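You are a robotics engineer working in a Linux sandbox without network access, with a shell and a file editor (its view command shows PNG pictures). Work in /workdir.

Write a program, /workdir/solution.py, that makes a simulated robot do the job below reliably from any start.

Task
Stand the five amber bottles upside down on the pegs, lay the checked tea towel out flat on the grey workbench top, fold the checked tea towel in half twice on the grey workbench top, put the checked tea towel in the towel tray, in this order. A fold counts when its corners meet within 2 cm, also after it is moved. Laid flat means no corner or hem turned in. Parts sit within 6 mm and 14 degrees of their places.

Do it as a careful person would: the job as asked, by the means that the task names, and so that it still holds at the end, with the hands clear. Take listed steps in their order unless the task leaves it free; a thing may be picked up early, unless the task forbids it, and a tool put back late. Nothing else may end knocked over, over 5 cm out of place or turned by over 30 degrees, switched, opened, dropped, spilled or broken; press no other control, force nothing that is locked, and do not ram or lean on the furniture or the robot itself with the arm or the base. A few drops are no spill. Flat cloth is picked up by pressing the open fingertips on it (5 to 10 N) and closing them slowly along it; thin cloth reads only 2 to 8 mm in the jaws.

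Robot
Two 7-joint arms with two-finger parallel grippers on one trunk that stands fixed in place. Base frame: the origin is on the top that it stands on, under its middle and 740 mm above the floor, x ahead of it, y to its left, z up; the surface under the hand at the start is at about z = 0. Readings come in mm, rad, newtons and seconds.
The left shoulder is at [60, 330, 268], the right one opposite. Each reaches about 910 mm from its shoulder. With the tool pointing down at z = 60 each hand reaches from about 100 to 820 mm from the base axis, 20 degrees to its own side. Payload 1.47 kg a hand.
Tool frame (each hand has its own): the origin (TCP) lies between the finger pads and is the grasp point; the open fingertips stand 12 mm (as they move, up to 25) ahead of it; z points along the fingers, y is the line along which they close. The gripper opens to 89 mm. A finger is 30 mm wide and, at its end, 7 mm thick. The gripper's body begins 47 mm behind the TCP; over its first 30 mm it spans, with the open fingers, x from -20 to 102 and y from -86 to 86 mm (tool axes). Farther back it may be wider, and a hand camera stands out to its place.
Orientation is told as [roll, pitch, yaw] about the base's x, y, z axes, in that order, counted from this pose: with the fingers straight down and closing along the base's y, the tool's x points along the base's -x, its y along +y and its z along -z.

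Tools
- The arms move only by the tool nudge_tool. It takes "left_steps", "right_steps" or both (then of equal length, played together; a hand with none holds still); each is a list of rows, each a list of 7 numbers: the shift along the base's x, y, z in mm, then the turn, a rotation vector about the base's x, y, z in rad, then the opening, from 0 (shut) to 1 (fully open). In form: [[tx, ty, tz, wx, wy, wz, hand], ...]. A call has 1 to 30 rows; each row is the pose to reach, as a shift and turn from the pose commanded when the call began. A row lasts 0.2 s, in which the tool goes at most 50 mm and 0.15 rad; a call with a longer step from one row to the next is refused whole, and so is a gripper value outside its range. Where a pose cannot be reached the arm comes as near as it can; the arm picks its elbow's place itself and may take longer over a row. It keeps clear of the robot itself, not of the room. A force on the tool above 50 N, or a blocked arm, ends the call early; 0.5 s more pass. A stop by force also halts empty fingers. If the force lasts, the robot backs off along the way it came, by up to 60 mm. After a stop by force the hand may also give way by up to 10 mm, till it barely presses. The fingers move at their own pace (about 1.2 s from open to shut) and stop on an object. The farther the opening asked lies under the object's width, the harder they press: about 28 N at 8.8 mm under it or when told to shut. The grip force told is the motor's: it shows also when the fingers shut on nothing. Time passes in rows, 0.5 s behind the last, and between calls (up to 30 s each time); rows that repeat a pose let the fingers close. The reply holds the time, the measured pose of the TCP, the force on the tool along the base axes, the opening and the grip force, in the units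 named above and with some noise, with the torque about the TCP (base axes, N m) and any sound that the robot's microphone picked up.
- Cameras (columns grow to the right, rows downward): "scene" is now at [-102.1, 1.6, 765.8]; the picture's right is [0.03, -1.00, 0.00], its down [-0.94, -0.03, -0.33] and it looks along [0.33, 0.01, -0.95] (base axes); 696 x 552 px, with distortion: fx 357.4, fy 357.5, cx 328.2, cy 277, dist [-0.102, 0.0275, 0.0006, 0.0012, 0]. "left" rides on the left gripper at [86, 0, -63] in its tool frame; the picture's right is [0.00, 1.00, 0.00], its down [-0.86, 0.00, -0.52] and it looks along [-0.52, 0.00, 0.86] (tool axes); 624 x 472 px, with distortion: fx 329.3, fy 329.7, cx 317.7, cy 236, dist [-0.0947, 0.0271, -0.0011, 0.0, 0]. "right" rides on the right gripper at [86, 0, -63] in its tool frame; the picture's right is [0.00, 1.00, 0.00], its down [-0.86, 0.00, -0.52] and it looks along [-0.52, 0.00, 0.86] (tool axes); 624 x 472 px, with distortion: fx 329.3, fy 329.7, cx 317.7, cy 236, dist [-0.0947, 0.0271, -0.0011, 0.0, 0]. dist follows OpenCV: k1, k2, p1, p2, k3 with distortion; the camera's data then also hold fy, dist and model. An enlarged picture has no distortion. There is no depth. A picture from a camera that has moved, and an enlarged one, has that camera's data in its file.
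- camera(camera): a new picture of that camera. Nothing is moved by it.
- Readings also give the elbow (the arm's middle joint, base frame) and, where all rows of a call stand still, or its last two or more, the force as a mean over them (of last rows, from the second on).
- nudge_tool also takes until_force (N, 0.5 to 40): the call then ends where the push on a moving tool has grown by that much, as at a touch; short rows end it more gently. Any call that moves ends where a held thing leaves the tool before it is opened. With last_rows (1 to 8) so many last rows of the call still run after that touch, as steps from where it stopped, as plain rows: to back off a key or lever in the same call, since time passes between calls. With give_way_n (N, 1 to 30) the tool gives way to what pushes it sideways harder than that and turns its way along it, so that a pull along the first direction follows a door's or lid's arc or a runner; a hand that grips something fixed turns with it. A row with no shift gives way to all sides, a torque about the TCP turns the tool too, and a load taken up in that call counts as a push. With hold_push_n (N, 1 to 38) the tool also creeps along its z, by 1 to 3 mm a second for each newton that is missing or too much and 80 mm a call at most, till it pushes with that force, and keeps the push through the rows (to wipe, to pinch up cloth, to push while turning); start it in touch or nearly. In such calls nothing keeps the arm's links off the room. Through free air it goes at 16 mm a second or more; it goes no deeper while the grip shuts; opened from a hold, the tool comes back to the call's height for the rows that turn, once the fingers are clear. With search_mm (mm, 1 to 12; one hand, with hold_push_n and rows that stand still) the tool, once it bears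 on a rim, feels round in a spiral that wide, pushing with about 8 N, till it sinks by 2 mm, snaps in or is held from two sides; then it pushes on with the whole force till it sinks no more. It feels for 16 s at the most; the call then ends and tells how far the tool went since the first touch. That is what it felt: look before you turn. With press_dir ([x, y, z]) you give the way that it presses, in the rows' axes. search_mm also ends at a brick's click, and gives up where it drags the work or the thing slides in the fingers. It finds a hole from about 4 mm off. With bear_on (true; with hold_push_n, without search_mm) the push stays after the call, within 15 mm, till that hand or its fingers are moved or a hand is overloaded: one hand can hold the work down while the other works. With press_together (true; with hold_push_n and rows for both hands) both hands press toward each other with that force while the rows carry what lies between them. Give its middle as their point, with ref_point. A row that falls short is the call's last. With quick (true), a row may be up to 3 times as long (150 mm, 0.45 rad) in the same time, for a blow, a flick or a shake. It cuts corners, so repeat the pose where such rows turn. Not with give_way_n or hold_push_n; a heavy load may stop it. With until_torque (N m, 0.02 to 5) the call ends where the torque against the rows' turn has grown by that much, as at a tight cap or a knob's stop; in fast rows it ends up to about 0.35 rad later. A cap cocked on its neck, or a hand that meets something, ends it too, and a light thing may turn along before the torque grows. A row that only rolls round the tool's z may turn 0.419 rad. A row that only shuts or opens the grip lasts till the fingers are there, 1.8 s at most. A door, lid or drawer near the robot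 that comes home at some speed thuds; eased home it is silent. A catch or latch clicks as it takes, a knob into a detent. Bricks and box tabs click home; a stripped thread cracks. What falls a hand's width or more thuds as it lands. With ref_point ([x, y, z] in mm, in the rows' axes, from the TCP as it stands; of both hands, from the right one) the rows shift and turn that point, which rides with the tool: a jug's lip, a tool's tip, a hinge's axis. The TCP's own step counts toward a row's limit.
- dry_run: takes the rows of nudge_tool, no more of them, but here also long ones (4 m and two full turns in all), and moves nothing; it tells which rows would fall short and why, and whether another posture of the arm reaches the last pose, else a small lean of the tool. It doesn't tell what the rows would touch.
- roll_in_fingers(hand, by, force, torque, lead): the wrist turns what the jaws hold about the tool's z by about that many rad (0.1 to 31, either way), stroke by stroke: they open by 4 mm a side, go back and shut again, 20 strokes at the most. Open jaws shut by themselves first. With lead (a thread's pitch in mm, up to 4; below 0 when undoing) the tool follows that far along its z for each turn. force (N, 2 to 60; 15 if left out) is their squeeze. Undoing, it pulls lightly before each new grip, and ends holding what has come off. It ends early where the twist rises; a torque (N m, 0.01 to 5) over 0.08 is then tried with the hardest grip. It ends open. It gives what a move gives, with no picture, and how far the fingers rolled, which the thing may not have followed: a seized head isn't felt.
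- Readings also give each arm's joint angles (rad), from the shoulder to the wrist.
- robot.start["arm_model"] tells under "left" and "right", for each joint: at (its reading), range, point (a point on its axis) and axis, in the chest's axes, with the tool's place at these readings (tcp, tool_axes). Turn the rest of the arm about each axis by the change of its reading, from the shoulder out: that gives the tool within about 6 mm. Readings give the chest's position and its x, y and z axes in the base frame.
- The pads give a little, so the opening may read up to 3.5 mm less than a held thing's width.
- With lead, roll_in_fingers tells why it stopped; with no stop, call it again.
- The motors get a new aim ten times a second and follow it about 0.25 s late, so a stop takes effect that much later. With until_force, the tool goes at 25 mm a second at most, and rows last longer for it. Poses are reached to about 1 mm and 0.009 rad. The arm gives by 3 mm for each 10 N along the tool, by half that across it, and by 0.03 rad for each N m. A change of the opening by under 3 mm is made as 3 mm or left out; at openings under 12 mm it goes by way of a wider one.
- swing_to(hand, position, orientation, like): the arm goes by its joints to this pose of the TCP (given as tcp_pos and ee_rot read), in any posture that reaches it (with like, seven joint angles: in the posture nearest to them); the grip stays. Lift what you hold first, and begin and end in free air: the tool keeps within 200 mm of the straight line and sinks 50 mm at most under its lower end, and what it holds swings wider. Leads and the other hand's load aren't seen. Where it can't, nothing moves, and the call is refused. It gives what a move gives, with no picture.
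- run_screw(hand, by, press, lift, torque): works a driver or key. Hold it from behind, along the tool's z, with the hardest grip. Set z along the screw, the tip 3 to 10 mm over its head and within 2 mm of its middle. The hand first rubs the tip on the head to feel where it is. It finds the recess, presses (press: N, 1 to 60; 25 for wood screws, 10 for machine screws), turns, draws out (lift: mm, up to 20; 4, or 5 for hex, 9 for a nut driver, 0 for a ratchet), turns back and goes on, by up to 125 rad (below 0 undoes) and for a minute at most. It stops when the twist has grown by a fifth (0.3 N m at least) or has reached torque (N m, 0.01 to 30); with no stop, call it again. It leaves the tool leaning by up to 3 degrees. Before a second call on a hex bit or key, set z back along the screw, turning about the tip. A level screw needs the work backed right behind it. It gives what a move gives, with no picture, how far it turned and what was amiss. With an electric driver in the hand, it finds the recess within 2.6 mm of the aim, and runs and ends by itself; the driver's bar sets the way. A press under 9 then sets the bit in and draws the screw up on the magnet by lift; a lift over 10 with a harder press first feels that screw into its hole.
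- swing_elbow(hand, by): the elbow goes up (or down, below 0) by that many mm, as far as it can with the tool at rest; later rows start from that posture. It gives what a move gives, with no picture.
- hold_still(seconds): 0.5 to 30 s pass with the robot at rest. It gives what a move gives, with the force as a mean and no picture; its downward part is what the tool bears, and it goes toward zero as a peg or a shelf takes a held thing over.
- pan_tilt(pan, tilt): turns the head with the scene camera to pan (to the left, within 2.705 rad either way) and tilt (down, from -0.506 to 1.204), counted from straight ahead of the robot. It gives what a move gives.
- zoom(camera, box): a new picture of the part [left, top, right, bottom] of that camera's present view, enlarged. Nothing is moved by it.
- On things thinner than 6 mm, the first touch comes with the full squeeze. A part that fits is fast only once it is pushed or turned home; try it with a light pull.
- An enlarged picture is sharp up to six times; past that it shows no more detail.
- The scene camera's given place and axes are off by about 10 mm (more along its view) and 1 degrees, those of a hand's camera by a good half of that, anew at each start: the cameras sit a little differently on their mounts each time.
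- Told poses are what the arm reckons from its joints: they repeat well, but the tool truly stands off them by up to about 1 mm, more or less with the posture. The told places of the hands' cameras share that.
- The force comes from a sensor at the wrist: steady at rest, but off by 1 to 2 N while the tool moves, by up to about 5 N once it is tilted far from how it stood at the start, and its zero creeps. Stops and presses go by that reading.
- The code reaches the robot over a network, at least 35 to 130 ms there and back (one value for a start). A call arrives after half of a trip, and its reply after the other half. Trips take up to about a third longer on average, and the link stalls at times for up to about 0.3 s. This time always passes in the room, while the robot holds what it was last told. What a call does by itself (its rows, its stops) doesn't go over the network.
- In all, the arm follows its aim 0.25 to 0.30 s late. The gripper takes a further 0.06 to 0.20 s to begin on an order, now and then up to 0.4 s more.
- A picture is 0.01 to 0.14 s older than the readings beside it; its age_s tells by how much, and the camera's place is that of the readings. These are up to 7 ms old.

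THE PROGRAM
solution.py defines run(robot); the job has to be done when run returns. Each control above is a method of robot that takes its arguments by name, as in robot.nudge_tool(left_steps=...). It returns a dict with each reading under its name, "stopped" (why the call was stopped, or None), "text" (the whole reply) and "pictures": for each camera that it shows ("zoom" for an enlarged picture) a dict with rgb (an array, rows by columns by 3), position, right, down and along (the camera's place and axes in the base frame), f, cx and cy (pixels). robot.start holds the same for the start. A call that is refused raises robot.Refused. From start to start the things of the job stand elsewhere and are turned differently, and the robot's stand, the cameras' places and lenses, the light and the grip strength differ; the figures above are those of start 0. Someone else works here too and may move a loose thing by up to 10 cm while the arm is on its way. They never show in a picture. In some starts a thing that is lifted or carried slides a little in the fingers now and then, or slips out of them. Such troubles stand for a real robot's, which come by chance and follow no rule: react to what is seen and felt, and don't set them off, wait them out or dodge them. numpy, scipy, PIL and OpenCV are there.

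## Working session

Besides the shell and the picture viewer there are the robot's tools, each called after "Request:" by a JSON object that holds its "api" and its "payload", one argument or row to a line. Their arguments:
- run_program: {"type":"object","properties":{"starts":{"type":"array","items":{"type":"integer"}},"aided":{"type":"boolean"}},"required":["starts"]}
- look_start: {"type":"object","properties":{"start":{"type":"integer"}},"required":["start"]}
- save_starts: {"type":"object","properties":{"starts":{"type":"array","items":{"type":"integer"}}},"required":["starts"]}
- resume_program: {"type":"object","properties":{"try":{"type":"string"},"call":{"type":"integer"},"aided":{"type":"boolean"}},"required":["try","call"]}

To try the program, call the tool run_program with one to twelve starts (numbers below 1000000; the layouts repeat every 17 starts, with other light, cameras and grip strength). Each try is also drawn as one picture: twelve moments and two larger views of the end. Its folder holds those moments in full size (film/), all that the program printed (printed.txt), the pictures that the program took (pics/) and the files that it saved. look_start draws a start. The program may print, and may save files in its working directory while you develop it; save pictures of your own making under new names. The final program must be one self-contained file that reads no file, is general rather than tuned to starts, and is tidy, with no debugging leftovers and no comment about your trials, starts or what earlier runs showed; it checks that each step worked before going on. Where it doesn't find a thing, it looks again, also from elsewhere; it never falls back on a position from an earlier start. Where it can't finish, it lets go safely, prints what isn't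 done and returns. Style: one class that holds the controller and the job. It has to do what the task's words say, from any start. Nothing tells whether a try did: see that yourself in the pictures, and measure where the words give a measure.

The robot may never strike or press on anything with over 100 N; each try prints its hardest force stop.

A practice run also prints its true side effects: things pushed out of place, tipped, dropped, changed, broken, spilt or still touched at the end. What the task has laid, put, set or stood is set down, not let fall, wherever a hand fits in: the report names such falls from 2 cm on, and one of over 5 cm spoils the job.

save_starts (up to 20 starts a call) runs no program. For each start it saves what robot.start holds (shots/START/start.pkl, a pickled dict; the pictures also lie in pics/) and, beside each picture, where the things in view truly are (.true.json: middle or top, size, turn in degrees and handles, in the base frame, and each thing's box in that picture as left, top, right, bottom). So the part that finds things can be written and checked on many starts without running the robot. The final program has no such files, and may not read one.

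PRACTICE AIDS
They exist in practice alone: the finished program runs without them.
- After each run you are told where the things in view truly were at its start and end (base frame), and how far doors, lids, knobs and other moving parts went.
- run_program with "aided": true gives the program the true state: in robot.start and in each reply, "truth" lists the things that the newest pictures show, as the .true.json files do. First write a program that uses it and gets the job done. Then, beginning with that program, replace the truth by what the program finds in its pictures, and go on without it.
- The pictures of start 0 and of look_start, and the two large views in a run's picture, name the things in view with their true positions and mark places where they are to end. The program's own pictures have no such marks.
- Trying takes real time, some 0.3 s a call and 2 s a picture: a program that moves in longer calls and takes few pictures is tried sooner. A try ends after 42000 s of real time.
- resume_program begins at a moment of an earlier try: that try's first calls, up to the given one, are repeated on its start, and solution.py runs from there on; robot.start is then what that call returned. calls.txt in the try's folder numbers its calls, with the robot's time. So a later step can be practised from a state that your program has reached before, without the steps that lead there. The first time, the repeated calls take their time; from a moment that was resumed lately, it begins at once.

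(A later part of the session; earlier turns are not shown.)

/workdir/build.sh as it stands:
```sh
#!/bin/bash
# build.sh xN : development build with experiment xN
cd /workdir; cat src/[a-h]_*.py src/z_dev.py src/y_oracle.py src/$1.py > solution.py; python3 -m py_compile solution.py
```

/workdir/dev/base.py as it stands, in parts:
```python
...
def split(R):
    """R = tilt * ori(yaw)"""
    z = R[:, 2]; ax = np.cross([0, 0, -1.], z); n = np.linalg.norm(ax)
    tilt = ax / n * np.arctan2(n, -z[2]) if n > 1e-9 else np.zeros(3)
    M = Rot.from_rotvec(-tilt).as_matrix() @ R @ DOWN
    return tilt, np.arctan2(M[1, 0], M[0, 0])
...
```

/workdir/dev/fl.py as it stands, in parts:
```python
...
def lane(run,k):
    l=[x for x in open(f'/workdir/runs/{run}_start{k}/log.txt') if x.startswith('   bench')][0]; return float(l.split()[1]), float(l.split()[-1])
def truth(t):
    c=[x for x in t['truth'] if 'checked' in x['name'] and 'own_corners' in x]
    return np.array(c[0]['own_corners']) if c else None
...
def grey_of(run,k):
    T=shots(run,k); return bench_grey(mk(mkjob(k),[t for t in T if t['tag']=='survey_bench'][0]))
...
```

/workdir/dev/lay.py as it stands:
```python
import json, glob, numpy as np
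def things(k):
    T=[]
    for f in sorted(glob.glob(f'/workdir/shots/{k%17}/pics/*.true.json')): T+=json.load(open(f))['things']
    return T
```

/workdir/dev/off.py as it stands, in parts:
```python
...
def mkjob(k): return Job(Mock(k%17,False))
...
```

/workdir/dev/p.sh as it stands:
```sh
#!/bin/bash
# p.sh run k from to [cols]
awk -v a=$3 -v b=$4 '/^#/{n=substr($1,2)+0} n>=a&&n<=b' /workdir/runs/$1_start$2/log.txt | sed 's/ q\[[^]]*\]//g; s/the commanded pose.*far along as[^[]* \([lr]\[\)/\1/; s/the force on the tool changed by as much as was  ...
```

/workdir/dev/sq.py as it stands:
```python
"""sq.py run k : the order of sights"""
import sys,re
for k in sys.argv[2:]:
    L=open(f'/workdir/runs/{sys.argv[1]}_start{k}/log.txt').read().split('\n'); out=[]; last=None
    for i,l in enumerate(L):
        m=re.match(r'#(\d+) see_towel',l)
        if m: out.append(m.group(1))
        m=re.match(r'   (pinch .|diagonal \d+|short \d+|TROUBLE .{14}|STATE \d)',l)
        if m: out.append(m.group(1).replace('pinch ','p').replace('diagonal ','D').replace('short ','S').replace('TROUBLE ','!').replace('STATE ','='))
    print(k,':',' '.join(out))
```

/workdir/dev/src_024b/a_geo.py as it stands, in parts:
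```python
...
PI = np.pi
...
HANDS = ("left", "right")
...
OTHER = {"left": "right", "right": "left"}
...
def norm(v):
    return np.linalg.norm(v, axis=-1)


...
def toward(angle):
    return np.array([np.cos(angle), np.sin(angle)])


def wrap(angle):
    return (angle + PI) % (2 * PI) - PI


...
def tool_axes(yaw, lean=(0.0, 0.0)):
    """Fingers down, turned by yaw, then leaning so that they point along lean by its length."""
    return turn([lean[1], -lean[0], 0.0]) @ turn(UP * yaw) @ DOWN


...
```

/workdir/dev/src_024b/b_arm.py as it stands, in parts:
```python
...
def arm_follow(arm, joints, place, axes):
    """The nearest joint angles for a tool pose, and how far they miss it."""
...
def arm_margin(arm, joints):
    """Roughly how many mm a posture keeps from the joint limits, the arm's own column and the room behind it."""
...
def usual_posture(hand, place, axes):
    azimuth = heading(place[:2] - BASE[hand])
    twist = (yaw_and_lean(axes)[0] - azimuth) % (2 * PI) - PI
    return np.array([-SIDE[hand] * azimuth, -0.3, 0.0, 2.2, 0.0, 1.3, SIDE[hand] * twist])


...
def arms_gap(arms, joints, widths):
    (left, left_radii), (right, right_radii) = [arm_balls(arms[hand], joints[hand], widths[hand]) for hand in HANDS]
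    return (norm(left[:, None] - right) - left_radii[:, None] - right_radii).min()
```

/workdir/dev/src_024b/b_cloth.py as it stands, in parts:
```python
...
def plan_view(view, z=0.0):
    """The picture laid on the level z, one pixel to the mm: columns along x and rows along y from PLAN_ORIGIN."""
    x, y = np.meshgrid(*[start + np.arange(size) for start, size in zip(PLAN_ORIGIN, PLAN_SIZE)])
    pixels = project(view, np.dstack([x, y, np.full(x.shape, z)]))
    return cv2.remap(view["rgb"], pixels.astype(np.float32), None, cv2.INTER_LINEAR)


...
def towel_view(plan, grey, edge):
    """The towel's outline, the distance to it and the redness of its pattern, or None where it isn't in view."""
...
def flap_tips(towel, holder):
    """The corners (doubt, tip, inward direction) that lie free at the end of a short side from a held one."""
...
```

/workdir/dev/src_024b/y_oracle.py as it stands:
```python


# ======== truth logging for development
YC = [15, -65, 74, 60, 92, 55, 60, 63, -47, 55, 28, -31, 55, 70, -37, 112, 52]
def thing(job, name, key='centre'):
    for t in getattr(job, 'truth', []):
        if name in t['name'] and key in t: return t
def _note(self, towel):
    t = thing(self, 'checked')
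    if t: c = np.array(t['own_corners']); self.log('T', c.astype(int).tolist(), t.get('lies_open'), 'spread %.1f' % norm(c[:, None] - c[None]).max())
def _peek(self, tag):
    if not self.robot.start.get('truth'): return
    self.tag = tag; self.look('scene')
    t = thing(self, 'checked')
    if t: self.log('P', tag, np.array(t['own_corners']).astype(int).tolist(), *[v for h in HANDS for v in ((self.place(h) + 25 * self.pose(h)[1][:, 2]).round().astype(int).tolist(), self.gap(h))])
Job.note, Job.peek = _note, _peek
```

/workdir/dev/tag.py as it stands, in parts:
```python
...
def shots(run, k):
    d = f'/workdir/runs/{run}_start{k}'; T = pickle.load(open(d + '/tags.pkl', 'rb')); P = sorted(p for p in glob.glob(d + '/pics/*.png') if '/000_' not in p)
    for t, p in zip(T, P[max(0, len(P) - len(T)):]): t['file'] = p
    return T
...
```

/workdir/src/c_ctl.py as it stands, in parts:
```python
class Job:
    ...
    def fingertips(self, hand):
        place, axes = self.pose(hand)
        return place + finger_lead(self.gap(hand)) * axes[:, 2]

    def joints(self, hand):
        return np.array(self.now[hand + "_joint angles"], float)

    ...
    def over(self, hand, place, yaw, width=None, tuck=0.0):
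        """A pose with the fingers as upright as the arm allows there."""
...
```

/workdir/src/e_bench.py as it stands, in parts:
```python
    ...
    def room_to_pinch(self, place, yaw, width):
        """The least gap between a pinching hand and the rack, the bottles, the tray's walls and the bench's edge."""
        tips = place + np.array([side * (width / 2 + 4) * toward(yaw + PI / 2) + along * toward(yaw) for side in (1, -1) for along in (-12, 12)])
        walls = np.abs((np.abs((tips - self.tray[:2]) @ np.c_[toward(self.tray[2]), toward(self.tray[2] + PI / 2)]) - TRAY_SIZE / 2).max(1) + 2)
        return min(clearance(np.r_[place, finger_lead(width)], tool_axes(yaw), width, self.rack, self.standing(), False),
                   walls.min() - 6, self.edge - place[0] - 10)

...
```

```bash
cd /workdir && ./build.sh x5; for k in 35 36 37 38 39 40 43 47; do python3 dev/sq.py 025 $k; done; for k in 35 36 39; do echo "== $k"; awk '/^#/{n=$1} /^   (state|STATE|push|aim|P turned|P over|P drawn|P gripped|TROUBLE)/{print n, $0} /^   T /{t=$0} /^   state/{print "      ", t}' runs/025_start$k/log.txt | sed 's/, / /g; s/\(\.[0-9]\)[0-9]*/\1/g' | awk -v k=$k '(k==35 && $1>"#395") || k!=35 || /T \[/ && on {on=1; print}' | cut -c1-150 | head -42; done
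```

```text
35 : 181 182 pr 191 pr 200 pr 209 pl D469 219 222 pl S264 235 =1 241 257 =2 271 =3 277 286 294 =4 301 319 =0 320 321 322 pl 331 pr D330 343 pl D466 353 356 pr S206 369 =1 375 379 395 =1 401 417 =2 431 =0
36 : 177 178 pr 187 pr 196 pl D480 206 209 213 pr D445 223 226 pr S256 239 =0 240 pr 249 pl D493 259 262 pr S261 275 =1 281 297 =1 303 319 =2 333 =0 334 pr 343 346 349 352 pl D307 364 pr D503 374 377 pl !the towel slip 391 =0 392 pr 401 pl D407 411 414 418 pr D472 428
37 : 169 170 pr 179 pl D426 189 192 pr S190 205 =0 206 pr 215 pl D485 225 228 pr S223 241 =1 247 263 =2 277 =0 278 pr 287 290 293 pl D301 305 pr D497 315 318 pr S215 331 =1 337 341 357 =2 371 =3 377 386 394 =4 401 419 =0
38 : 175 176 pr 185 pr 194 pr 203 pl D455 213 216 220 pr D482 230 233 pl S226 !stopped in row 248 =0 249 pr 258 pl D455 268 271 275 pr D489 285 288 292 pl D468 304 307 pl S224 !stopped in row 322 =0 323 pr 332 335 338 pl D320 350 pr D518 360 366 pl D487 376 382 pr D506 392 398 pl D499
39 : 170 171 pr 180 pl D425 190 193 197 pr D482 207 210 pl S215 223 =1 229 245 =2 259 =3 265 274 282 =0 283 pr 292 295 298 301 !no trailing co 308 =0 309 pr 318 321 324 327 pl D248 339 pr D498 349 352 356 pl D465 366 369 pl S223 382 =1 400 =1 406 422 =1 428
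40 : 270 271 pr 280 pl D444 290 293 pr S245 306 =1 312 328 =2 342 =3 348 357 365 =4 372 376 394 =0 395 396 397 pl !a pose was out 412 413 414 =0 415 416 417 pl 426 429 432 435 !no trailing co 442 =0 443 pr 452 pl D424 462 468 pr D461 478 481 pl S183 494 =0 495 pr 504 pl D415
43 : 207 208 pr 217 pl D371 227 233 pr D415 243 246 pl S176 259 =0 260 pr 269 pl D456 279 282 pl S176 295 =0 296 pr 305 pl D455 315 318 pl S190 331 =0 332 pr 341 pl D381 351 357 pr D407 367 370 374 pr D407 384 387 pr S185 400 =0 401 pr 410 pl D455 420 423 pr
47 : !the pegs were  353 354 pr 363 pl D409 373 376 380 pr D484 390 393 pl S253 406 =0 407 pr !it found no wa 414 =0 415 pr !it found no wa 422 =0 423 pr !it found no wa 430 =0 431 pr !it found no wa 438 =0 439 pr !it found no wa 446 =0 447 pr !it found no wa 454 =0 455 pr !it found no wa 462 =0 463 pr !it found no wa 470 =0
== 35
          T [[89 -200 1] [540 -200 4] [541 111 3] [92 105 1]] 0.9 spread 548.7
          T [[524 -201 9] [69 -199 2] [70 115 5] [527 112 3]] 1.0 spread 553.6
          T [[200 -137 12] [204 -133 2] [518 -141 2] [514 -150 8]] 0.5 spread 318.2
          T [[336 -139 4] [338 -133 2] [336 -130 7] [332 -137 5]] 0.2 spread 9.5
          T [[233 247 5] [256 160 6] [270 149 8] [224 259 6]] 0.3 spread 119.2
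          T [[555 97 -12] [136 79 1] [112 -183 20] [529 -218 1]] 0.9 spread 525.0
          T [[61 111 13] [489 108 19] [527 -178 1] [72 -200 5]] 0.9 spread 548.5
#397    push [-22.0 -6.3] -9.1
#401    push [14.8 15.7] 0.0
#408    P gripped [[98 122 13] [514 94 23] [536 -195 42] [94 -189 5]] [529 101 30] 2.0 [529 -167 30] 2.0
#412    P drawn [[519 128 1] [79 86 28] [103 -203 46] [527 -189 1]] [95 92 34] 2.0 [95 -175 35] 2.0
#417    state 2 [[71 -204] [529 -190] [520 129] [65 112]] [458.1 319.0 455.4 315.7] [2.4 2.5 1.7 4.9]
          T [[519 128 1] [64 105 1] [72 -201 11] [527 -189 1]] 1.0 spread 555.1
#417    STATE 2
#425    P turned [[510 -161 16] [495 -168 19] [197 -137 33] [198 -150 25]] [500 -170 226] 2.8 [219 -167 228] 2.8
#431    state 3 [[195 -143] [526 -153] [524 75] [207 86]] [331.4 228.0 317.5 229.4] [5.5 5.5 -1.1 3.0]
          T [[514 -148 7] [501 -142 13] [194 -124 1] [200 -142 1]] 0.5 spread 321.0
#431    STATE 0
== 36
#239    state 1 [[97 -89] [542 -77] [539 145] [123 193]] [445.0 222.1 418.4 283.2] [4.5 0.6 2.2 2.5]
          T [[535 -76 6] [91 -81 1] [113 176 14] [503 63 2]] 0.7 spread 491.6
#239    STATE 0
#275    state 1 [[103 -88] [553 -54] [545 222] [92 209]] [451.6 276.7 453.3 296.8] [-1.3 -2.5 6.1 16.7]
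          T [[544 -28 0] [102 -92 1] [107 204 1] [535 211 12]] 0.9 spread 528.6
#275    STATE 1
#277    push [9.8 22.2] 5.4
#281    push [14.6 15.4] 3.8
#288    P gripped [[535 -31 39] [102 -88 1] [102 213 1] [527 212 25]] [530 222 30] 1.8 [530 -50 30] 2.4
#292    P drawn [[101 -14 41] [484 -83 41] [517 198 12] [91 226 30]] [94 237 35] 1.8 [95 -34 34] 2.4
#297    state 2 [[46 -39] [498 -82] [528 202] [72 243]] [454.6 285.6 457.7 283.4] [12.1 -4.4 3.0 11.3]
          T [[51 -12 12] [484 -83 41] [517 198 12] [79 228 1]] 0.9 spread 512.2
#297    STATE 1
#299    push [-9.6 -32.1] 29.0
#303    push [16.4 11.4] 0.0
#310    P gripped [[96 -21 12] [522 -79 33] [534 233 37] [93 229 1]] [529 229 29] 2.1 [529 -44 27] 2.1
#314    P drawn [[524 -73 4] [93 -72 36] [101 240 41] [518 231 10]] [94 237 34] 2.1 [95 -34 34] 2.1
#319    state 2 [[73 -70] [531 -76] [527 241] [73 244]] [457.8 316.6 454.4 313.9] [-0.8 5.6 4.5 0.1]
          T [[525 -73 4] [70 -72 1] [69 242 1] [518 231 10]] 1.0 spread 554.2
#319    STATE 2
#327    P turned [[516 229 34] [488 236 1] [178 204 35] [215 237 37]] [217 226 231] 2.8 [499 235 227] 2.8
#333    state 3 [[208 -28] [528 -17] [530 219] [185 189]] [320.0 235.4 347.2 217.4] [5.9 -1.2 26.2 5.6]
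          T [[528 190 5] [499 215 7] [185 183 4] [223 189 12]] 0.5 spread 343.1
#333    STATE 0
#384    TROUBLE the towel slipped out
#391    state 1 [[361 11] [548 10] [547 153] [247 129]] [186.7 142.9 300.8 164.1] [-1.5 4.3 0.3 18.6]
          T [[536 83 -233] [357 52 2] [283 81 15] [537 -7 -112]] 0.2 spread 354.3
#391    STATE 0
== 39
#223    state 1 [[100 -107] [551 -100] [536 223] [83 183]] [451.1 323.6 454.5 291.1] [16.0 4.4 4.8 -1.2]
          T [[103 -83 1] [546 -95 4] [532 219 1] [79 183 1]] 0.9 spread 543.5
#223    STATE 1
#225    push [3.0 13.4] 0.0
#229    push [13.5 16.3] 0.0
#236    P gripped [[107 -83 1] [536 -97 44] [536 218 44] [93 198 1]] [528 196 31] 2.0 [528 -75 30] 2.0
#240    P drawn [[524 -109 2] [103 -101 46] [103 213 44] [526 205 2]] [93 190 34] 2.0 [93 -78 34] 2.0
#245    state 2 [[66 -100] [525 -109] [526 207] [72 215]] [459.4 315.8 454.5 315.2] [2.5 3.4 0.6 -0.8]
          T [[523 -109 2] [66 -97 1] [71 213 7] [527 205 2]] 0.9 spread 555.0
#245    STATE 2
#253    P turned [[510 196 19] [505 175 14] [193 154 32] [200 184 25]] [218 181 230] 2.9 [498 186 227] 2.3
#259    state 3 [[204 -70] [523 -61] [517 165] [195 161]] [318.8 226.0 322.3 231.4] [2.5 -3.0 2.4 6.3]
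          T [[518 162 3] [510 157 1] [194 136 1] [203 160 4]] 0.5 spread 325.0
#259    STATE 3
#261    push [-16.1 -11.6] 0.0
#265    push [17.1 17.4] 0.0
#272    P gripped [[538 161 47] [533 157 37] [232 143 1] [242 165 4]] [529 130 31] 2.9 [531 -35 34] 2.3
#274    aim [329.1 331.7] 5.0
#276    P over [[341 165 35] [344 161 26] [323 147 1] [333 169 4]] [345 134 18] 2.3 [348 -29 21] 2.3
#282    state 4 [[321 -63] [489 -60] [491 168] [317 169]] [168.4 227.6 174.6 232.7] [10.0 -1.1 4.6 3.4]
          T [[317 165 1] [333 161 6] [323 147 1] [333 169 1]] 0.2 spread 24.2
#282    STATE 0
#301    TROUBLE no trailing corner was caught
#308    state 1 [[246 57] [349 -97] [485 124] [388 175]] [185.2 260.2 109.2 185.0] [11.1 43.0 12.8 16.5]
          T [[431 52 2] [399 47 1] [432 148 1] [430 101 1]] 0.2 spread 106.3
#308    STATE 0
#382    state 1 [[103 -100] [554 -99] [542 223] [100 199]] [451.1 322.1 443.2 298.3] [21.7 3.7 9.0 2.2]
          T [[102 189 20] [536 216 1] [551 -95 5] [137 -78 1]] 0.9 spread 531.5
#382    STATE 1
#384    push [10.8 18.4] 0.0
#391    P gripped [[100 201 16] [536 201 18] [537 -98 45] [137 -78 1]] [529 198 30] 2.0 [529 -74 29] 2.0
#395    P drawn [[504 233 1] [105 191 23] [104 -105 47] [497 -61 25]] [94 191 34] 2.0 [93 -79 34] 2.0
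#400    state 2 [[68 -109] [526 -75] [503 238] [48 209]] [459.3 314.3 455.8 318.4] [1.2 14.8 3.2 20.6]
          T [[504 233 1] [63 193 19] [67 -107 1] [497 -61 25]] 1.0 spread 553.7
#400    STATE 1
#402    push [-25.6 -16.0] -13.9
#406    push [16.2 17.5] 0.0
#413    P gripped [[534 226 38] [107 191 19] [103 -109 1] [516 -66 19]] [529 202 29] 2.0 [528 -68 28] 2.3
#417    P drawn [[101 214 42] [520 178 1] [507 -133 1] [83 -78 24]] [94 190 34] 2.0 [93 -78 34] 2.3
#422    state 2 [[55 -103] [506 -136] [525 182] [69 214]] [452.5 318.1 457.1 317.1] [23.1 2.4 6.5 3.5]
          T [[72 209 14] [520 178 1] [507 -133 1] [74 -75 1]] 1.0 spread 553.5
#422    STATE 1
```

```bash
cd /workdir && python3 dev/fl.py 025 5 c 43:243,246,259,279,282,295,315,318,331,384,387,400 37:189,192,205 36:223,226,239 40:478,481 2>&1 | tail -2
```

```text
(no output)
```

View /tmp/a.png

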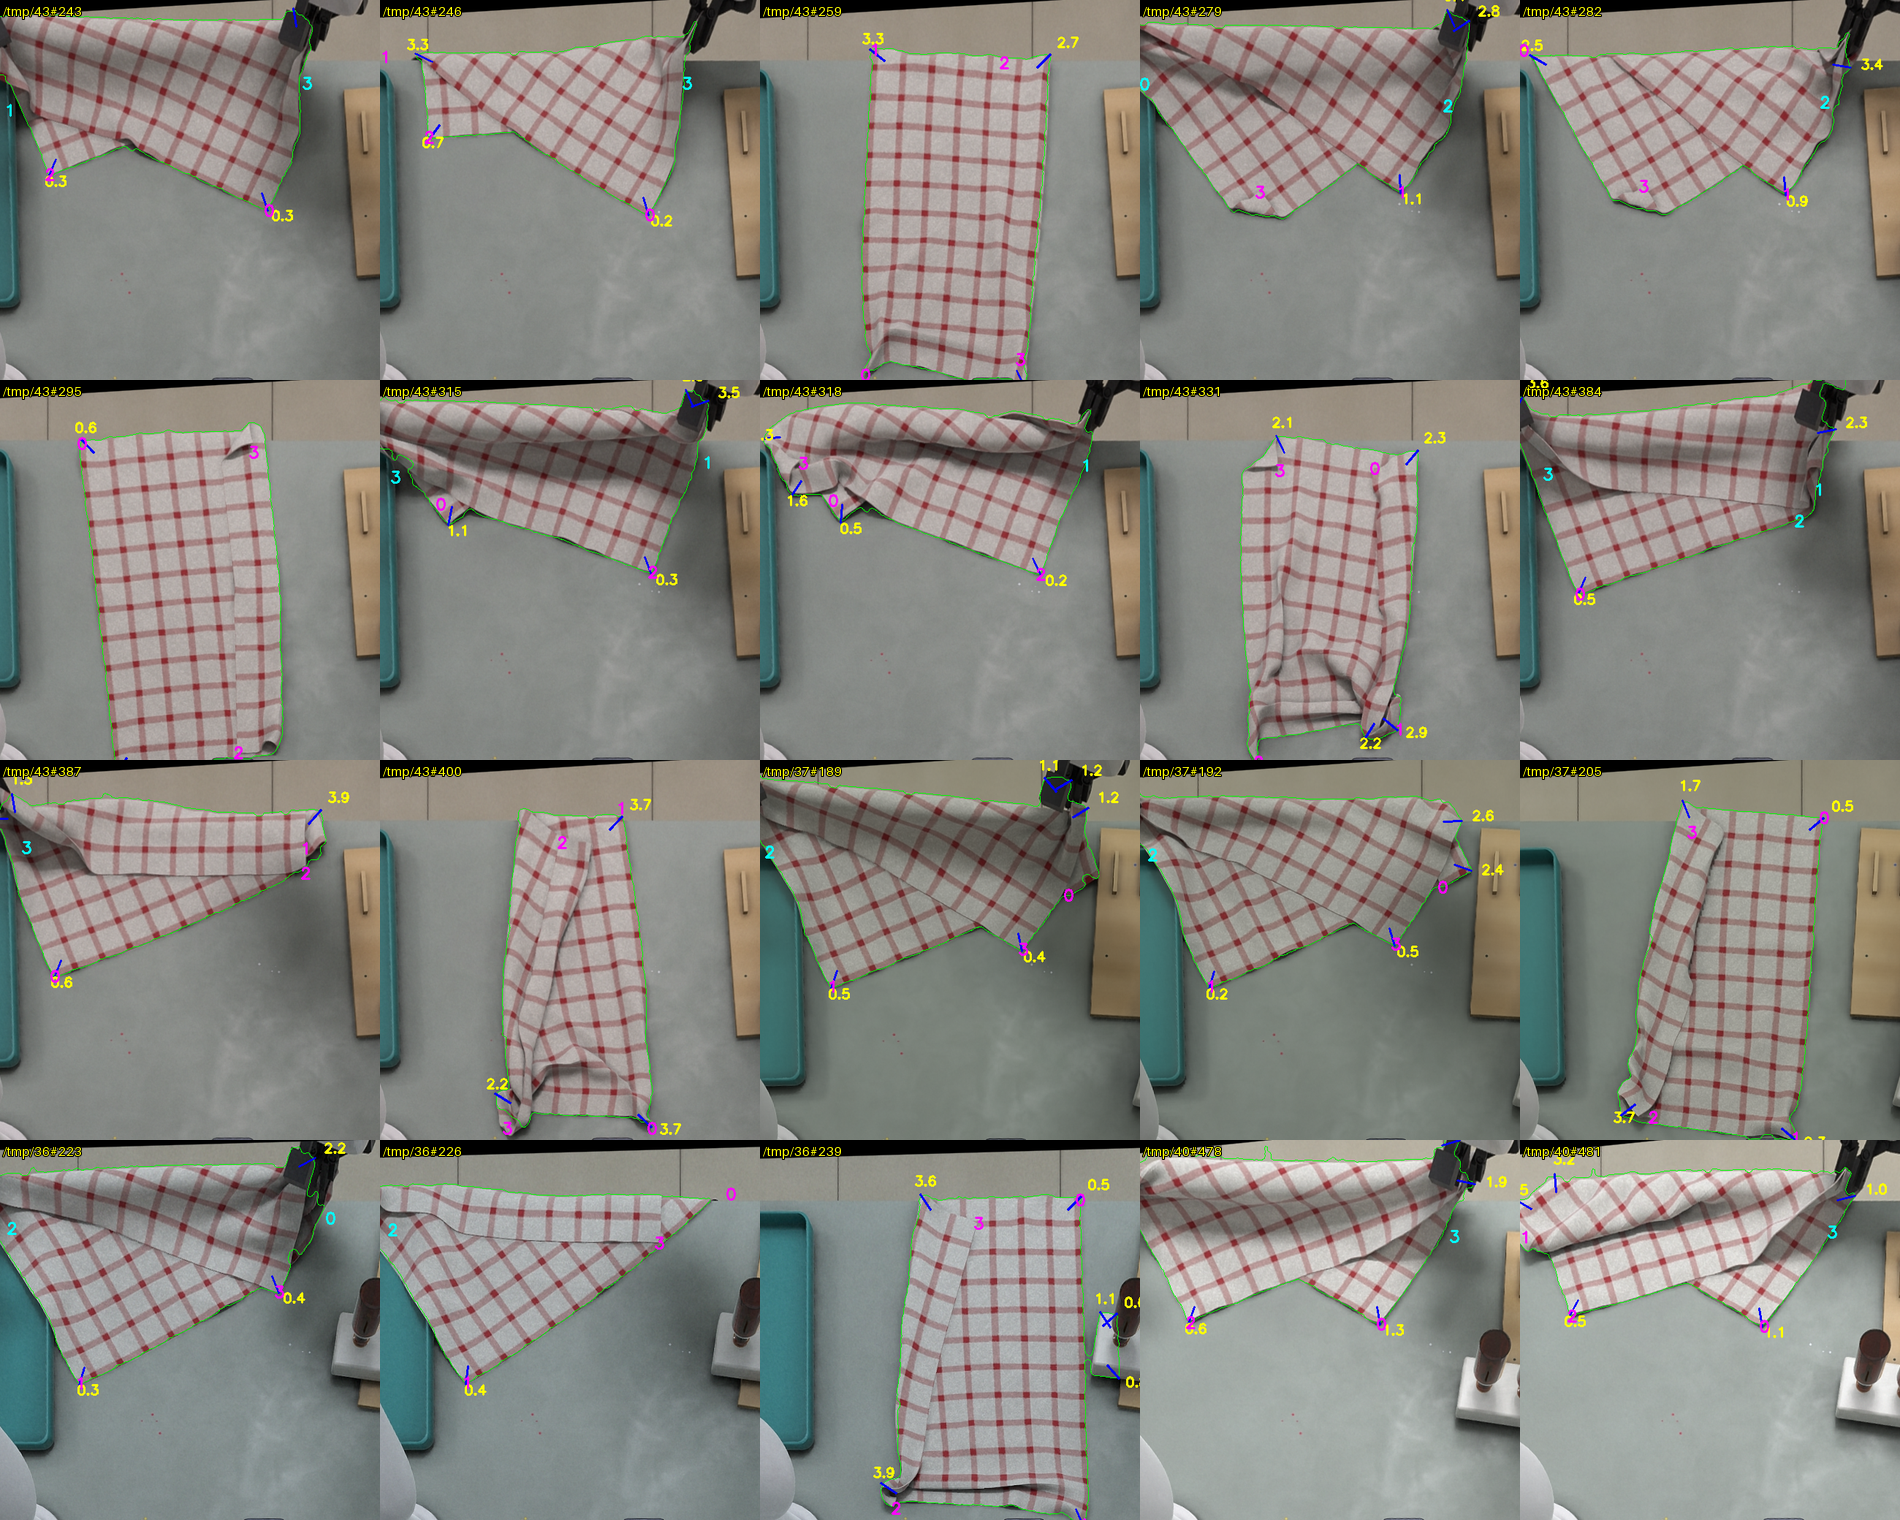

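```bash
cd /workdir && cat > dev/lays.py <<'E'
"""lays.py run starts: flap tips in each lay, the holders' distance to true corners, and what came of it"""
exec(open('/workdir/dev/fl.py').read().split("if __name__")[0])
run=sys.argv[1]
for k in map(int,sys.argv[2:]):
    T=shots(run,k); g=grey_of(run,k); e,y=lane(run,k); L=open(f'/workdir/runs/{run}_start{k}/log.txt').read().split('\n')
    for i,l in enumerate(L):
        if not l.startswith('   lay'): continue
        n=int([x for x in L[:i] if x.startswith('#')][-1].split()[0][1:]); t=[t for t in T if t['n']==n][0]
        D=[x for x in L[:i] if x.startswith('   diagonal')][-1].split()[1]
        nxt=[]
        for x in L[i+1:]:
            if x.startswith('   diagonal'): break
            if x.startswith(('   pinch','   short','   STATE','   TROUBLE')): nxt.append(x.split()[0][0]+x.split()[1][:3])
            if x.startswith('   STATE'): break
        j=mkjob(k); v=mk(j,t); tw=towel_view(plan_view(v),g,e); c=truth(t); out=[]
        for h in HANDS:
            f=j.fingertips(h); tips=flap_tips(tw,f[:2]); b=min(tips,key=lambda t:t[0]) if tips else None
            out.append('%s off%3d %s'%(h[0],norm(c-f).min(),'d%.1f len%3d y%4d'%(b[0],norm(b[1]-f[:2]),b[1][1]-y) if b else '                 '))
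        print(k,n,'D'+D[:3],*out,*nxt)
E
python3 dev/lays.py 025 34 35 36 37 38 39 40 42 43 47
```

```text
Traceback (most recent call last):
  File "/workdir/dev/lays.py", line 2, in <module>
    exec(open('/workdir/dev/fl.py').read().split("if __name__")[0])
    ~~~~^^^^^^^^^^^^^^^^^^^^^^^^^^^^^^^^^^^^^^^^^^^^^^^^^^^^^^^^^^^
  File "<string>", line 2
    exec(open('/workdir/dev/tm.py').read().split("
                                                 ^
SyntaxError: unterminated string literal (detected at line 2)
```

```bash
cd /workdir && sed -i "2s/.*/exec(open('\/workdir\/dev\/fl.py').read().split('\\\\nif __name__')[0])/" dev/lays.py && python3 dev/lays.py 025 34 35 36 37 38 39 40 42 43 47
```

```text
34 199 D440 l off  3 d0.7 len253 y 137 r off 73                   prig s246 S1
35 219 D469 l off  1 d0.7 len238 y  94 r off 17 d0.5 len236 y -46 plef s264 S1
35 353 D466 l off  8 d0.9 len244 y  99 r off 24 d2.6 len177 y -65 prig s206 S1
36 206 D480 l off  2 d0.4 len230 y 102 r off  7 d0.5 len225 y -51 prig
36 223 D445 l off 11 d0.3 len241 y 150 r off 20                   prig s256 S0
36 259 D493 l off  4 d0.6 len272 y  81 r off  6                   prig s261 S1
36 374 D503 l off  7 d3.9 len254 y  84 r off  4 d0.8 len242 y -76 plef Tthe S0
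36 411 D407 l off  4 d0.3 len236 y 111 r off 37                   prig
36 428 D472 l off  5 d0.2 len241 y 144 r off 10 d2.1 len188 y -56
37 189 D426 l off 18 d0.8 len213 y 161 r off100                   prig s190 S0
37 225 D485 l off  1 d0.3 len251 y  96 r off  3                   prig s223 S1
37 315 D497 l off  9 d0.4 len237 y 113 r off  4 d0.7 len247 y -54 prig s215 S1
38 213 D455 l off 11 d0.4 len241 y  85 r off  4 d0.9 len220 y -53 prig
38 230 D482 l off 10 d3.0 len183 y 171 r off  3 d0.5 len265 y -21 plef s226 Tsto S0
38 268 D455 l off  2 d0.8 len262 y  74 r off 10                   prig
38 285 D489 l off  3                   r off  5 d0.3 len257 y -16 plef
38 304 D468 l off  8 d0.9 len231 y 115 r off  7 d0.1 len255 y -35 plef s224 Tsto S0
38 360 D518 l off 21                   r off  1                   plef
38 376 D487 l off 12                   r off  1                   prig
38 392 D506 l off 13                   r off 14                   plef
39 190 D425 l off  9 d1.0 len204 y 169 r off 99                   prig
39 207 D482 l off  9 d1.1 len204 y 155 r off 27 d1.2 len207 y -55 plef s215 S1
39 349 D498 l off  6 d3.4 len203 y 116 r off  7 d0.7 len252 y -56 plef
39 366 D465 l off 28 d4.9 len200 y 137 r off  7 d0.5 len250 y -13 plef s223 S1
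40 290 D444 l off  2 d0.4 len248 y 133 r off 79                   prig s245 S1
40 462 D424 l off 12                   r off 70                   prig
40 478 D461 l off 13                   r off 23 d2.9 len178 y -69 plef s183 S0
42 207 D495 l off  3 d0.6 len252 y  99 r off  8 d0.4 len230 y -49 prig s248 S1
43 227 D371 l off 40 d8.6 len270 y -47 r off102                   prig
43 243 D415 l off 41                   r off  2 d1.8 len181 y-107 plef s176 S0
43 279 D456 l off  2                   r off 38 d3.2 len171 y -97 plef s176 S0
43 315 D455 l off 43                   r off  9 d2.3 len165 y-112 plef s190 S0
43 351 D381 l off 22                   r off 38                   prig
43 367 D407 l off 22 d2.6 len162 y 199 r off 39                   prig
43 384 D407 l off 23 d1.8 len187 y 180 r off 50                   prig s185 S0
43 420 D455 l off 17 d1.5 len258 y  81 r off 25                   prig
47 373 D409 l off  5 d2.1 len176 y 172 r off 97                   prig
47 390 D484 l off  6 d2.3 len178 y 174 r off 13 d0.6 len250 y -22 plef s253 S0
```

```bash
cd /workdir && for k in 34 35 36 37 38 39 40 42 43 47; do echo $k $(grep '^   pinch' runs/025_start$k/log.txt | head -4 | sed 's/   pinch //; s/\.[0-9]*//g' | tr '\n' '|'); done; cat > /tmp/t2.py <<'E'
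exec(open('/workdir/dev/fl.py').read().split('\nif __name__')[0])
from lay import things
def setup(run,k):
    j=mkjob(k); L=open(f'/workdir/runs/{run}_start{k}/log.txt').read().split('\n')
    j.edge,j.lane=lane(run,k); j.grey=grey_of(run,k)
    t=[t for t in things(k%17) if 'rack' in t['name']][0]; j.rack=np.array([*t['centre'][:2],94,np.radians(t['yaw']),0,0]); j.filled=list(range(5))
    j.tray=np.array(eval([x for x in L if x.startswith('   tray')][-1 if not any('move_tray' in x for x in L) else 0].split('tray')[1]))
    tr=[x for x in L[:[i for i,x in enumerate(L) if x.startswith('   bench')][0]] if x.startswith('   tray')][-1]
    j.tray=np.array(eval(tr.split('tray')[1]))/[1,1,57.3]
    return j
if __name__=='__main__':
  for k,n,hand in ((36,209,'right'),(36,414,'right'),(38,216,'right'),(38,271,'right'),(38,288,'left'),(39,193,'right'),(39,352,'left')):
    j=setup('025',k); t=[t for t in shots('025',k) if t['n']==n][0]; v=mk(j,t); tw=towel_view(plan_view(v),j.grey,j.edge); j.width={hand:54,OTHER[hand]:0}
    print(k,n,hand,j.place(OTHER[hand]),j.lane)
    for d,tip,inw in flap_tips(tw,j.fingertips(OTHER[hand])[:2]):
        place=tip+37*toward(inw); print('  ',round(d,1),tip.round(),round(inw,2))
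        for sw in (PI/2,PI/4,3*PI/4):
            for yaw in (inw+sw+PI/2,inw+sw-PI/2):
                o=[]
                for p,a in ((np.r_[place,25],tool_axes(yaw)),j.over(hand,[*place,160],yaw)[:2]):
                    q,m=arm_follow(j.arms[hand],usual_posture(hand,p,a),p,a); o+=[round(arm_margin(j.arms[hand],q)),round(arms_gap(j.arms,{hand:q,OTHER[hand]:j.joints(OTHER[hand])},j.width))]
                print('      yaw %.2f room %d'%(wrap(yaw),j.room_to_pinch(place,yaw,46)),o)
E
python3 /tmp/t2.py
```

```text
34 right [282, 5] -0 70|left [434, 124] 0 54|right [312, 164] -0 46|
35 right [283, -95] -0 70|right [298, -100] -0 70|right [300, -105] -0 70|left [385, 35] 0 54|
36 right [284, 3] -0 70|right [293, -5] -0 70|left [393, 216] 0 54|right [361, 90] -1 54|
37 right [283, 3] -0 70|left [398, 133] 0 54|right [341, 229] -0 46|right [517, -49] 3 70|
38 right [281, 3] -0 70|right [290, -2] -0 70|right [299, -0] -0 70|left [446, 165] 0 54|
39 right [284, 3] -0 70|left [391, 79] 1 54|right [359, -34] -0 54|left [378, -4] 0 46|
40 right [283, 4] -0 70|left [443, 157] 0 54|right [319, 231] -0 46|left [294, 330] 2 70|
42 right [283, -95] -0 70|right [298, -102] -0 70|left [373, 54] 0 54|right [365, 55] 0 46|
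43 right [285, 3] -0 70|left [397, 101] 0 54|right [448, 7] -0 54|left [359, -39] 0 46|
47 right [282, 4] -0 70|left [402, 153] 0 54|right [347, 72] -0 54|left [388, 119] -0 46|
36 209 right [513.7 375.9  79.5] 101.48Traceback (most recent call last):
  File "/tmp/t2.py", line 15, in <module>
    for d,tip,inw in flap_tips(tw,j.fingertips(OTHER[hand])[:2]):
                     ~~~~~~~~~^^^^^^^^^^^^^^^^^^^^^^^^^^^^^^^^^^
  File "<string>", line 442, in flap_tips
  File "<string>", line 419, in outline_corners
TypeError: 'NoneType' object is not subscriptable
```

```bash
cd /workdir && python3 dev/sq.py 025 34 47; python3 dev/fl.py 025 4 c 34:180 43:208 35:182,191 36:209 38:216,360,376 2>&1 | tail -2
```

```text
34 : 179 180 pr 189 pl D440 199 202 pr S246 215 =1 221 237 =2 251 =3 257 266 274 =4 281 299 =5
47 : !the pegs were  353 354 pr 363 pl D409 373 376 380 pr D484 390 393 pl S253 406 =0 407 pr !it found no wa 414 =0 415 pr !it found no wa 422 =0 423 pr !it found no wa 430 =0 431 pr !it found no wa 438 =0 439 pr !it found no wa 446 =0 447 pr !it found no wa 454 =0 455 pr !it found no wa 462 =0 463 pr !it found no wa 470 =0
```

View /tmp/a.png

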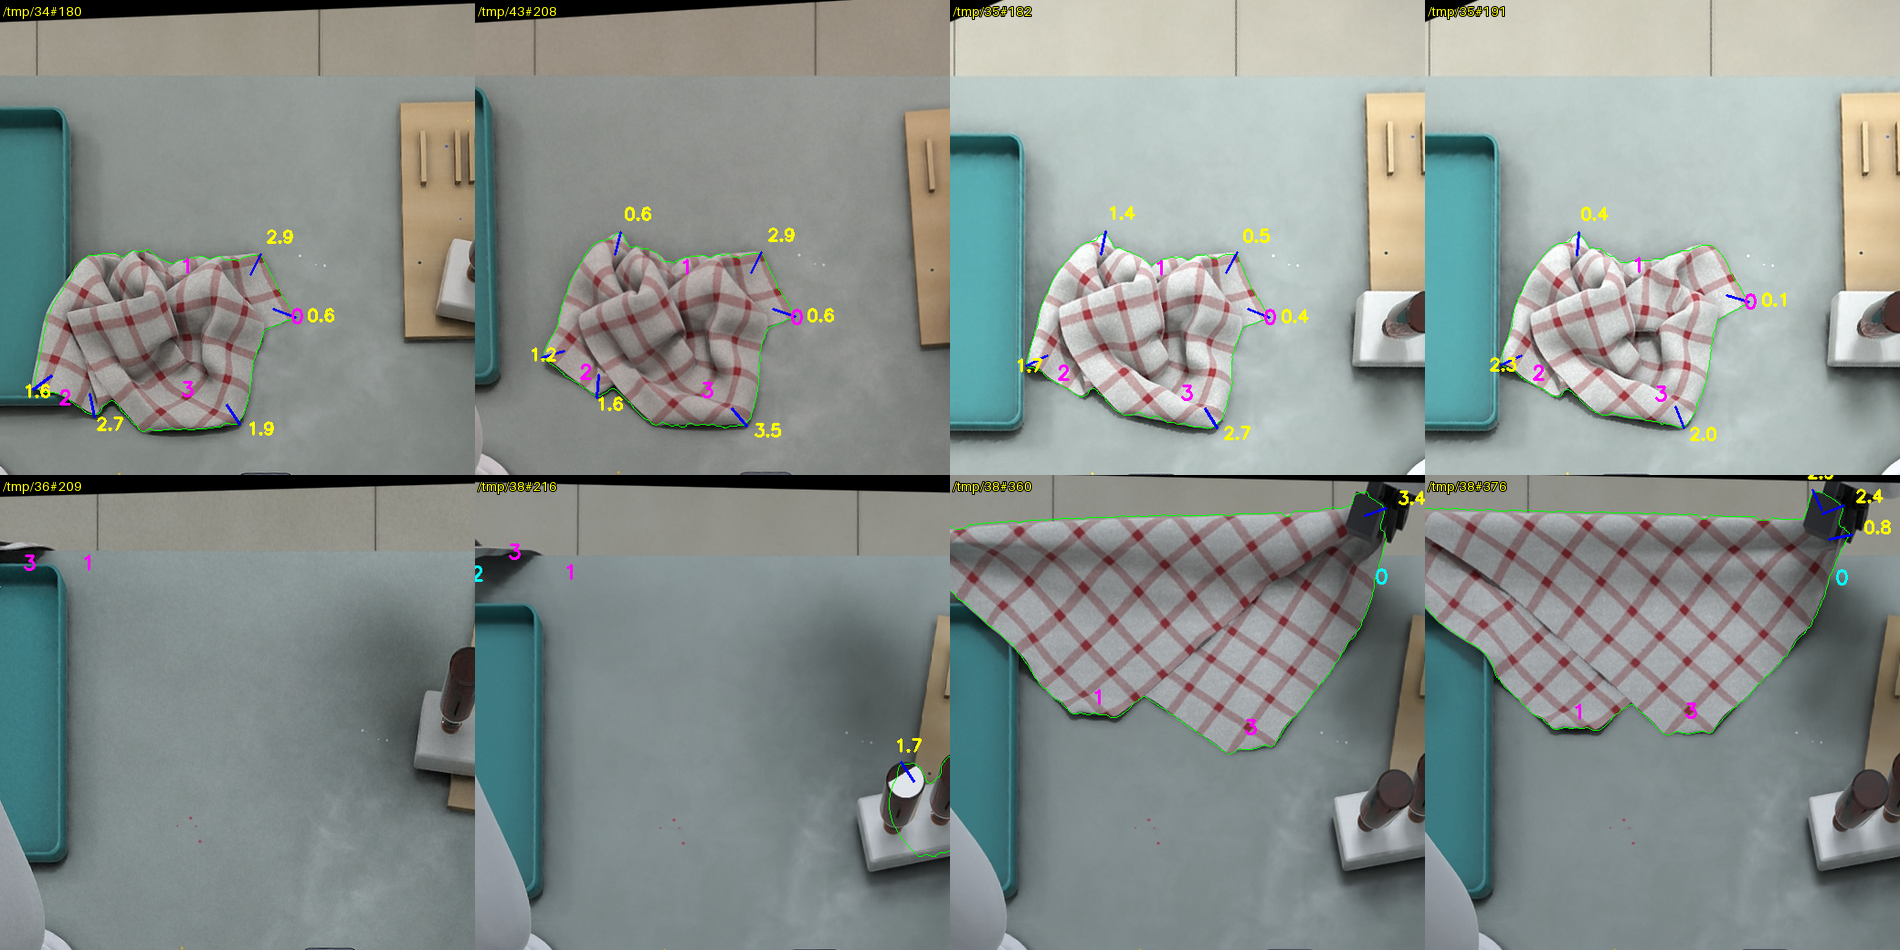

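```bash
cd /workdir && grep -n "passed its limit" runs/025_start38/log.txt | grep '#' | sed 's/stopped in.*measured one//; s/ q\[[^]]*\]//g' | cut -c1-260; echo; dev/p.sh 025 40 395 412 190; echo; dev/p.sh 025 47 404 414 200; grep '^#4\(09\|1[0-2]\)' runs/025_start47/log.txt | grep -o 'q\[.*' 
```

```text
322:#241 together nudge t=434.9 r71 stopped in row 21 (right hand): the force on the tool passed its limit at 50 N (the readings are from after the stop); the commanded pose is now the m l[223.1, 204.1, 94.1][0.136, 0.487, 0.288] F[-0.8, -2.6, -1.0] w2.4 r[225
422:#315 together nudge t=619.2 r56 stopped in row 23 (right hand): the force on the tool passed its limit at 63 N (the readings are from after the stop); the commanded pose is now the m l[174.6, 196.4, 66.7][0.162, 0.546, 0.3] F[0.5, -0.2, -0.3] w2.9 r[181.7,

#395 see_towel zoom t=715.6  
   T [[258, 512, 11], [252, 515, 9], [264, 513, 6], [266, 514, 5]] 0.26 spread 14.6
#396 see_towel zoom t=715.6  
   T [[258, 512, 11], [252, 515, 9], [264, 513, 6], [266, 514, 5]] 0.26 spread 14.6
#397 see_towel zoom t=715.6  
   T [[258, 512, 11], [252, 515, 9], [264, 513, 6], [266, 514, 5]] 0.26 spread 14.6
   pinch left [294.37, 330.13] 2.08 70
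#398 pinch_corner nudge t=719.1  l[469.9, 392.5, 319.9][-0.00, 0.00, 1.94] F[-0.2, 0.1, -0.1] w21.7
#399 pinch_corner swing t=720.7  l[294.4, 329.8, 219.6][0.29, -0.15, 2.05] F[0.2, 0.1, -0.4] w21.7
#400 pinch nudge t=722.5  l[294.1, 330.9, 41.7][0.00, -0.00, 2.07] F[-0.1, -0.2, 0.0] w70.4
#401 pinch nudge t=724.1 stopped in row 3 (left hand): FORCE l[294.9, 329.7, 26.3][0.0, -0.00, 2.07] F[-0.2, -0.1, 2.3] w70.4
#402 pinch nudge t=728.2  l[296.3, 329.8, 32.4][-0.00, 0.00, 2.07] F[0.3, 0.2, 7.6] w8.4
#403 pinch_corner nudge t=729.5  l[294.2, 329.6, 79.8][-0.00, 0.0, 2.07] F[0.3, -0.1, -0.1] w7.1
#404 take_trailing swing t=730.3  l[294.2, 329.6, 79.5][-0.00, 0.0, 2.07] F[0.1, 0.2, -0.3] w7.1
#405 take_trailing nudge t=731.4  l[293.6, 330.1, 149.4][-0.00, 0.0, 2.07] F[0.0, -0.1, -0.7] w7.1
#406 take_trailing swing t=732.3  l[293.9, 330.2, 149.4][-0.00, 0.0, 2.07] F[-0.2, 0.2, -0.4] w7.1
   TROUBLE a pose was out of reach
#407 let_go nudge t=734.5  r[469.7, -187.6, 395.0][-0.00, 0.00, -1.93] F[0.3, -0.3, 0.6] w49.6
#408 park swing t=735.6  r[470.2, -187.2, 319.8][-0.00, 0.00, -1.93] F[0.2, -0.9, 0.6] w49.6
#409 put_down swing t=736.5  l[293.9, 330.1, 149.4][-0.00, 0.0, 2.07] F[0.0, 0.1, -0.6] w7.1
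#410 let_go nudge t=739.0  l[294.0, 329.6, 225.0][-0.00, 0.00, 2.07] F[0.0, 0.0, 0.1] w50.5
#411 park swing t=740.8  l[470.4, 392.6, 319.3][0.00, 0.00, 1.94] F[-0.1, 0.1, 0.1] w50.5
#412 see_towel zoom t=740.8  
   T [[194, 420, 11], [186, 418, 9], [194, 425, 6], [198, 429, 6]] 0.24 spread 16.6

#404 park swing t=712.6  r[470.7, -179.3, 320.4][-0.00, 0.0, -1.94] F[0.1, 0.1, 0.1] w59.8
#405 park swing t=714.8  l[470.2, 401.5, 320.2][-0.00, 0.0, 1.94] F[0.7, -0.7, -0.2] w60.5
#406 see_towel zoom t=714.8  
   T [[111, -51, 1], [556, -2, 4], [522, 308, 5], [71, 254, 1]] 0.99 spread 548.4
   state 1 [[113, -57], [563, -4], [526, 309], [76, 252]] [452.7, 315.5, 453.5, 311.2] [112.40, 3.0, 1.5, -2.70]
   STATE 0
#407 see_towel zoom t=714.8  
   T [[111, -51, 1], [556, -2, 4], [522, 308, 5], [71, 254, 1]] 0.99 spread 548.4
   pinch right [102.2, 231.79] -2.17 70
#408 pinch_corner nudge t=717.1  r[470.4, -178.9, 320.1][-0.00, 0.0, -1.94] F[0.0, 0.0, 0.1] w59.8
   TROUBLE it found no way there; nothing moved
#410 let_go nudge t=719.3  l[469.6, 400.7, 394.3][-0.00, 0.0, 1.94] F[1.0, -0.6, -0.2] w50.4
#411 park swing t=720.4  l[470.2, 400.9, 320.0][-0.00, 0.0, 1.94] F[0.7, -0.6, 0.0] w50.4
#412 let_go nudge t=722.5  r[469.6, -179.0, 394.7][-0.00, 0.0, -1.94] F[0.2, 0.1, 0.0] w50.0
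#413 park swing t=723.6  r[470.2, -178.8, 320.2][-0.00, 0.0, -1.94] F[0.2, -0.1, 0.1] w50.0
#414 see_towel zoom t=723.6  
   T [[111, -51, 1], [556, -2, 4], [522, 308, 5], [71, 254, 1]] 0.99 spread 548.4
   state 1 [[113, -57], [562, -5], [526, 309], [76, 252]] [452.5, 315.7, 453.5, 310.7] [112.40, 3.0, 1.60, -2.90]
   STATE 0
q[-0.18, -0.19, 0.01, 1.77, 0.0, 1.56, -1.37]
q[-0.18, -0.22, 0.0, 2.0, 0.0, 1.35, -1.37]
q[0.32, -0.12, 0.03, 1.69, 0.0, 1.57, -0.85]
```

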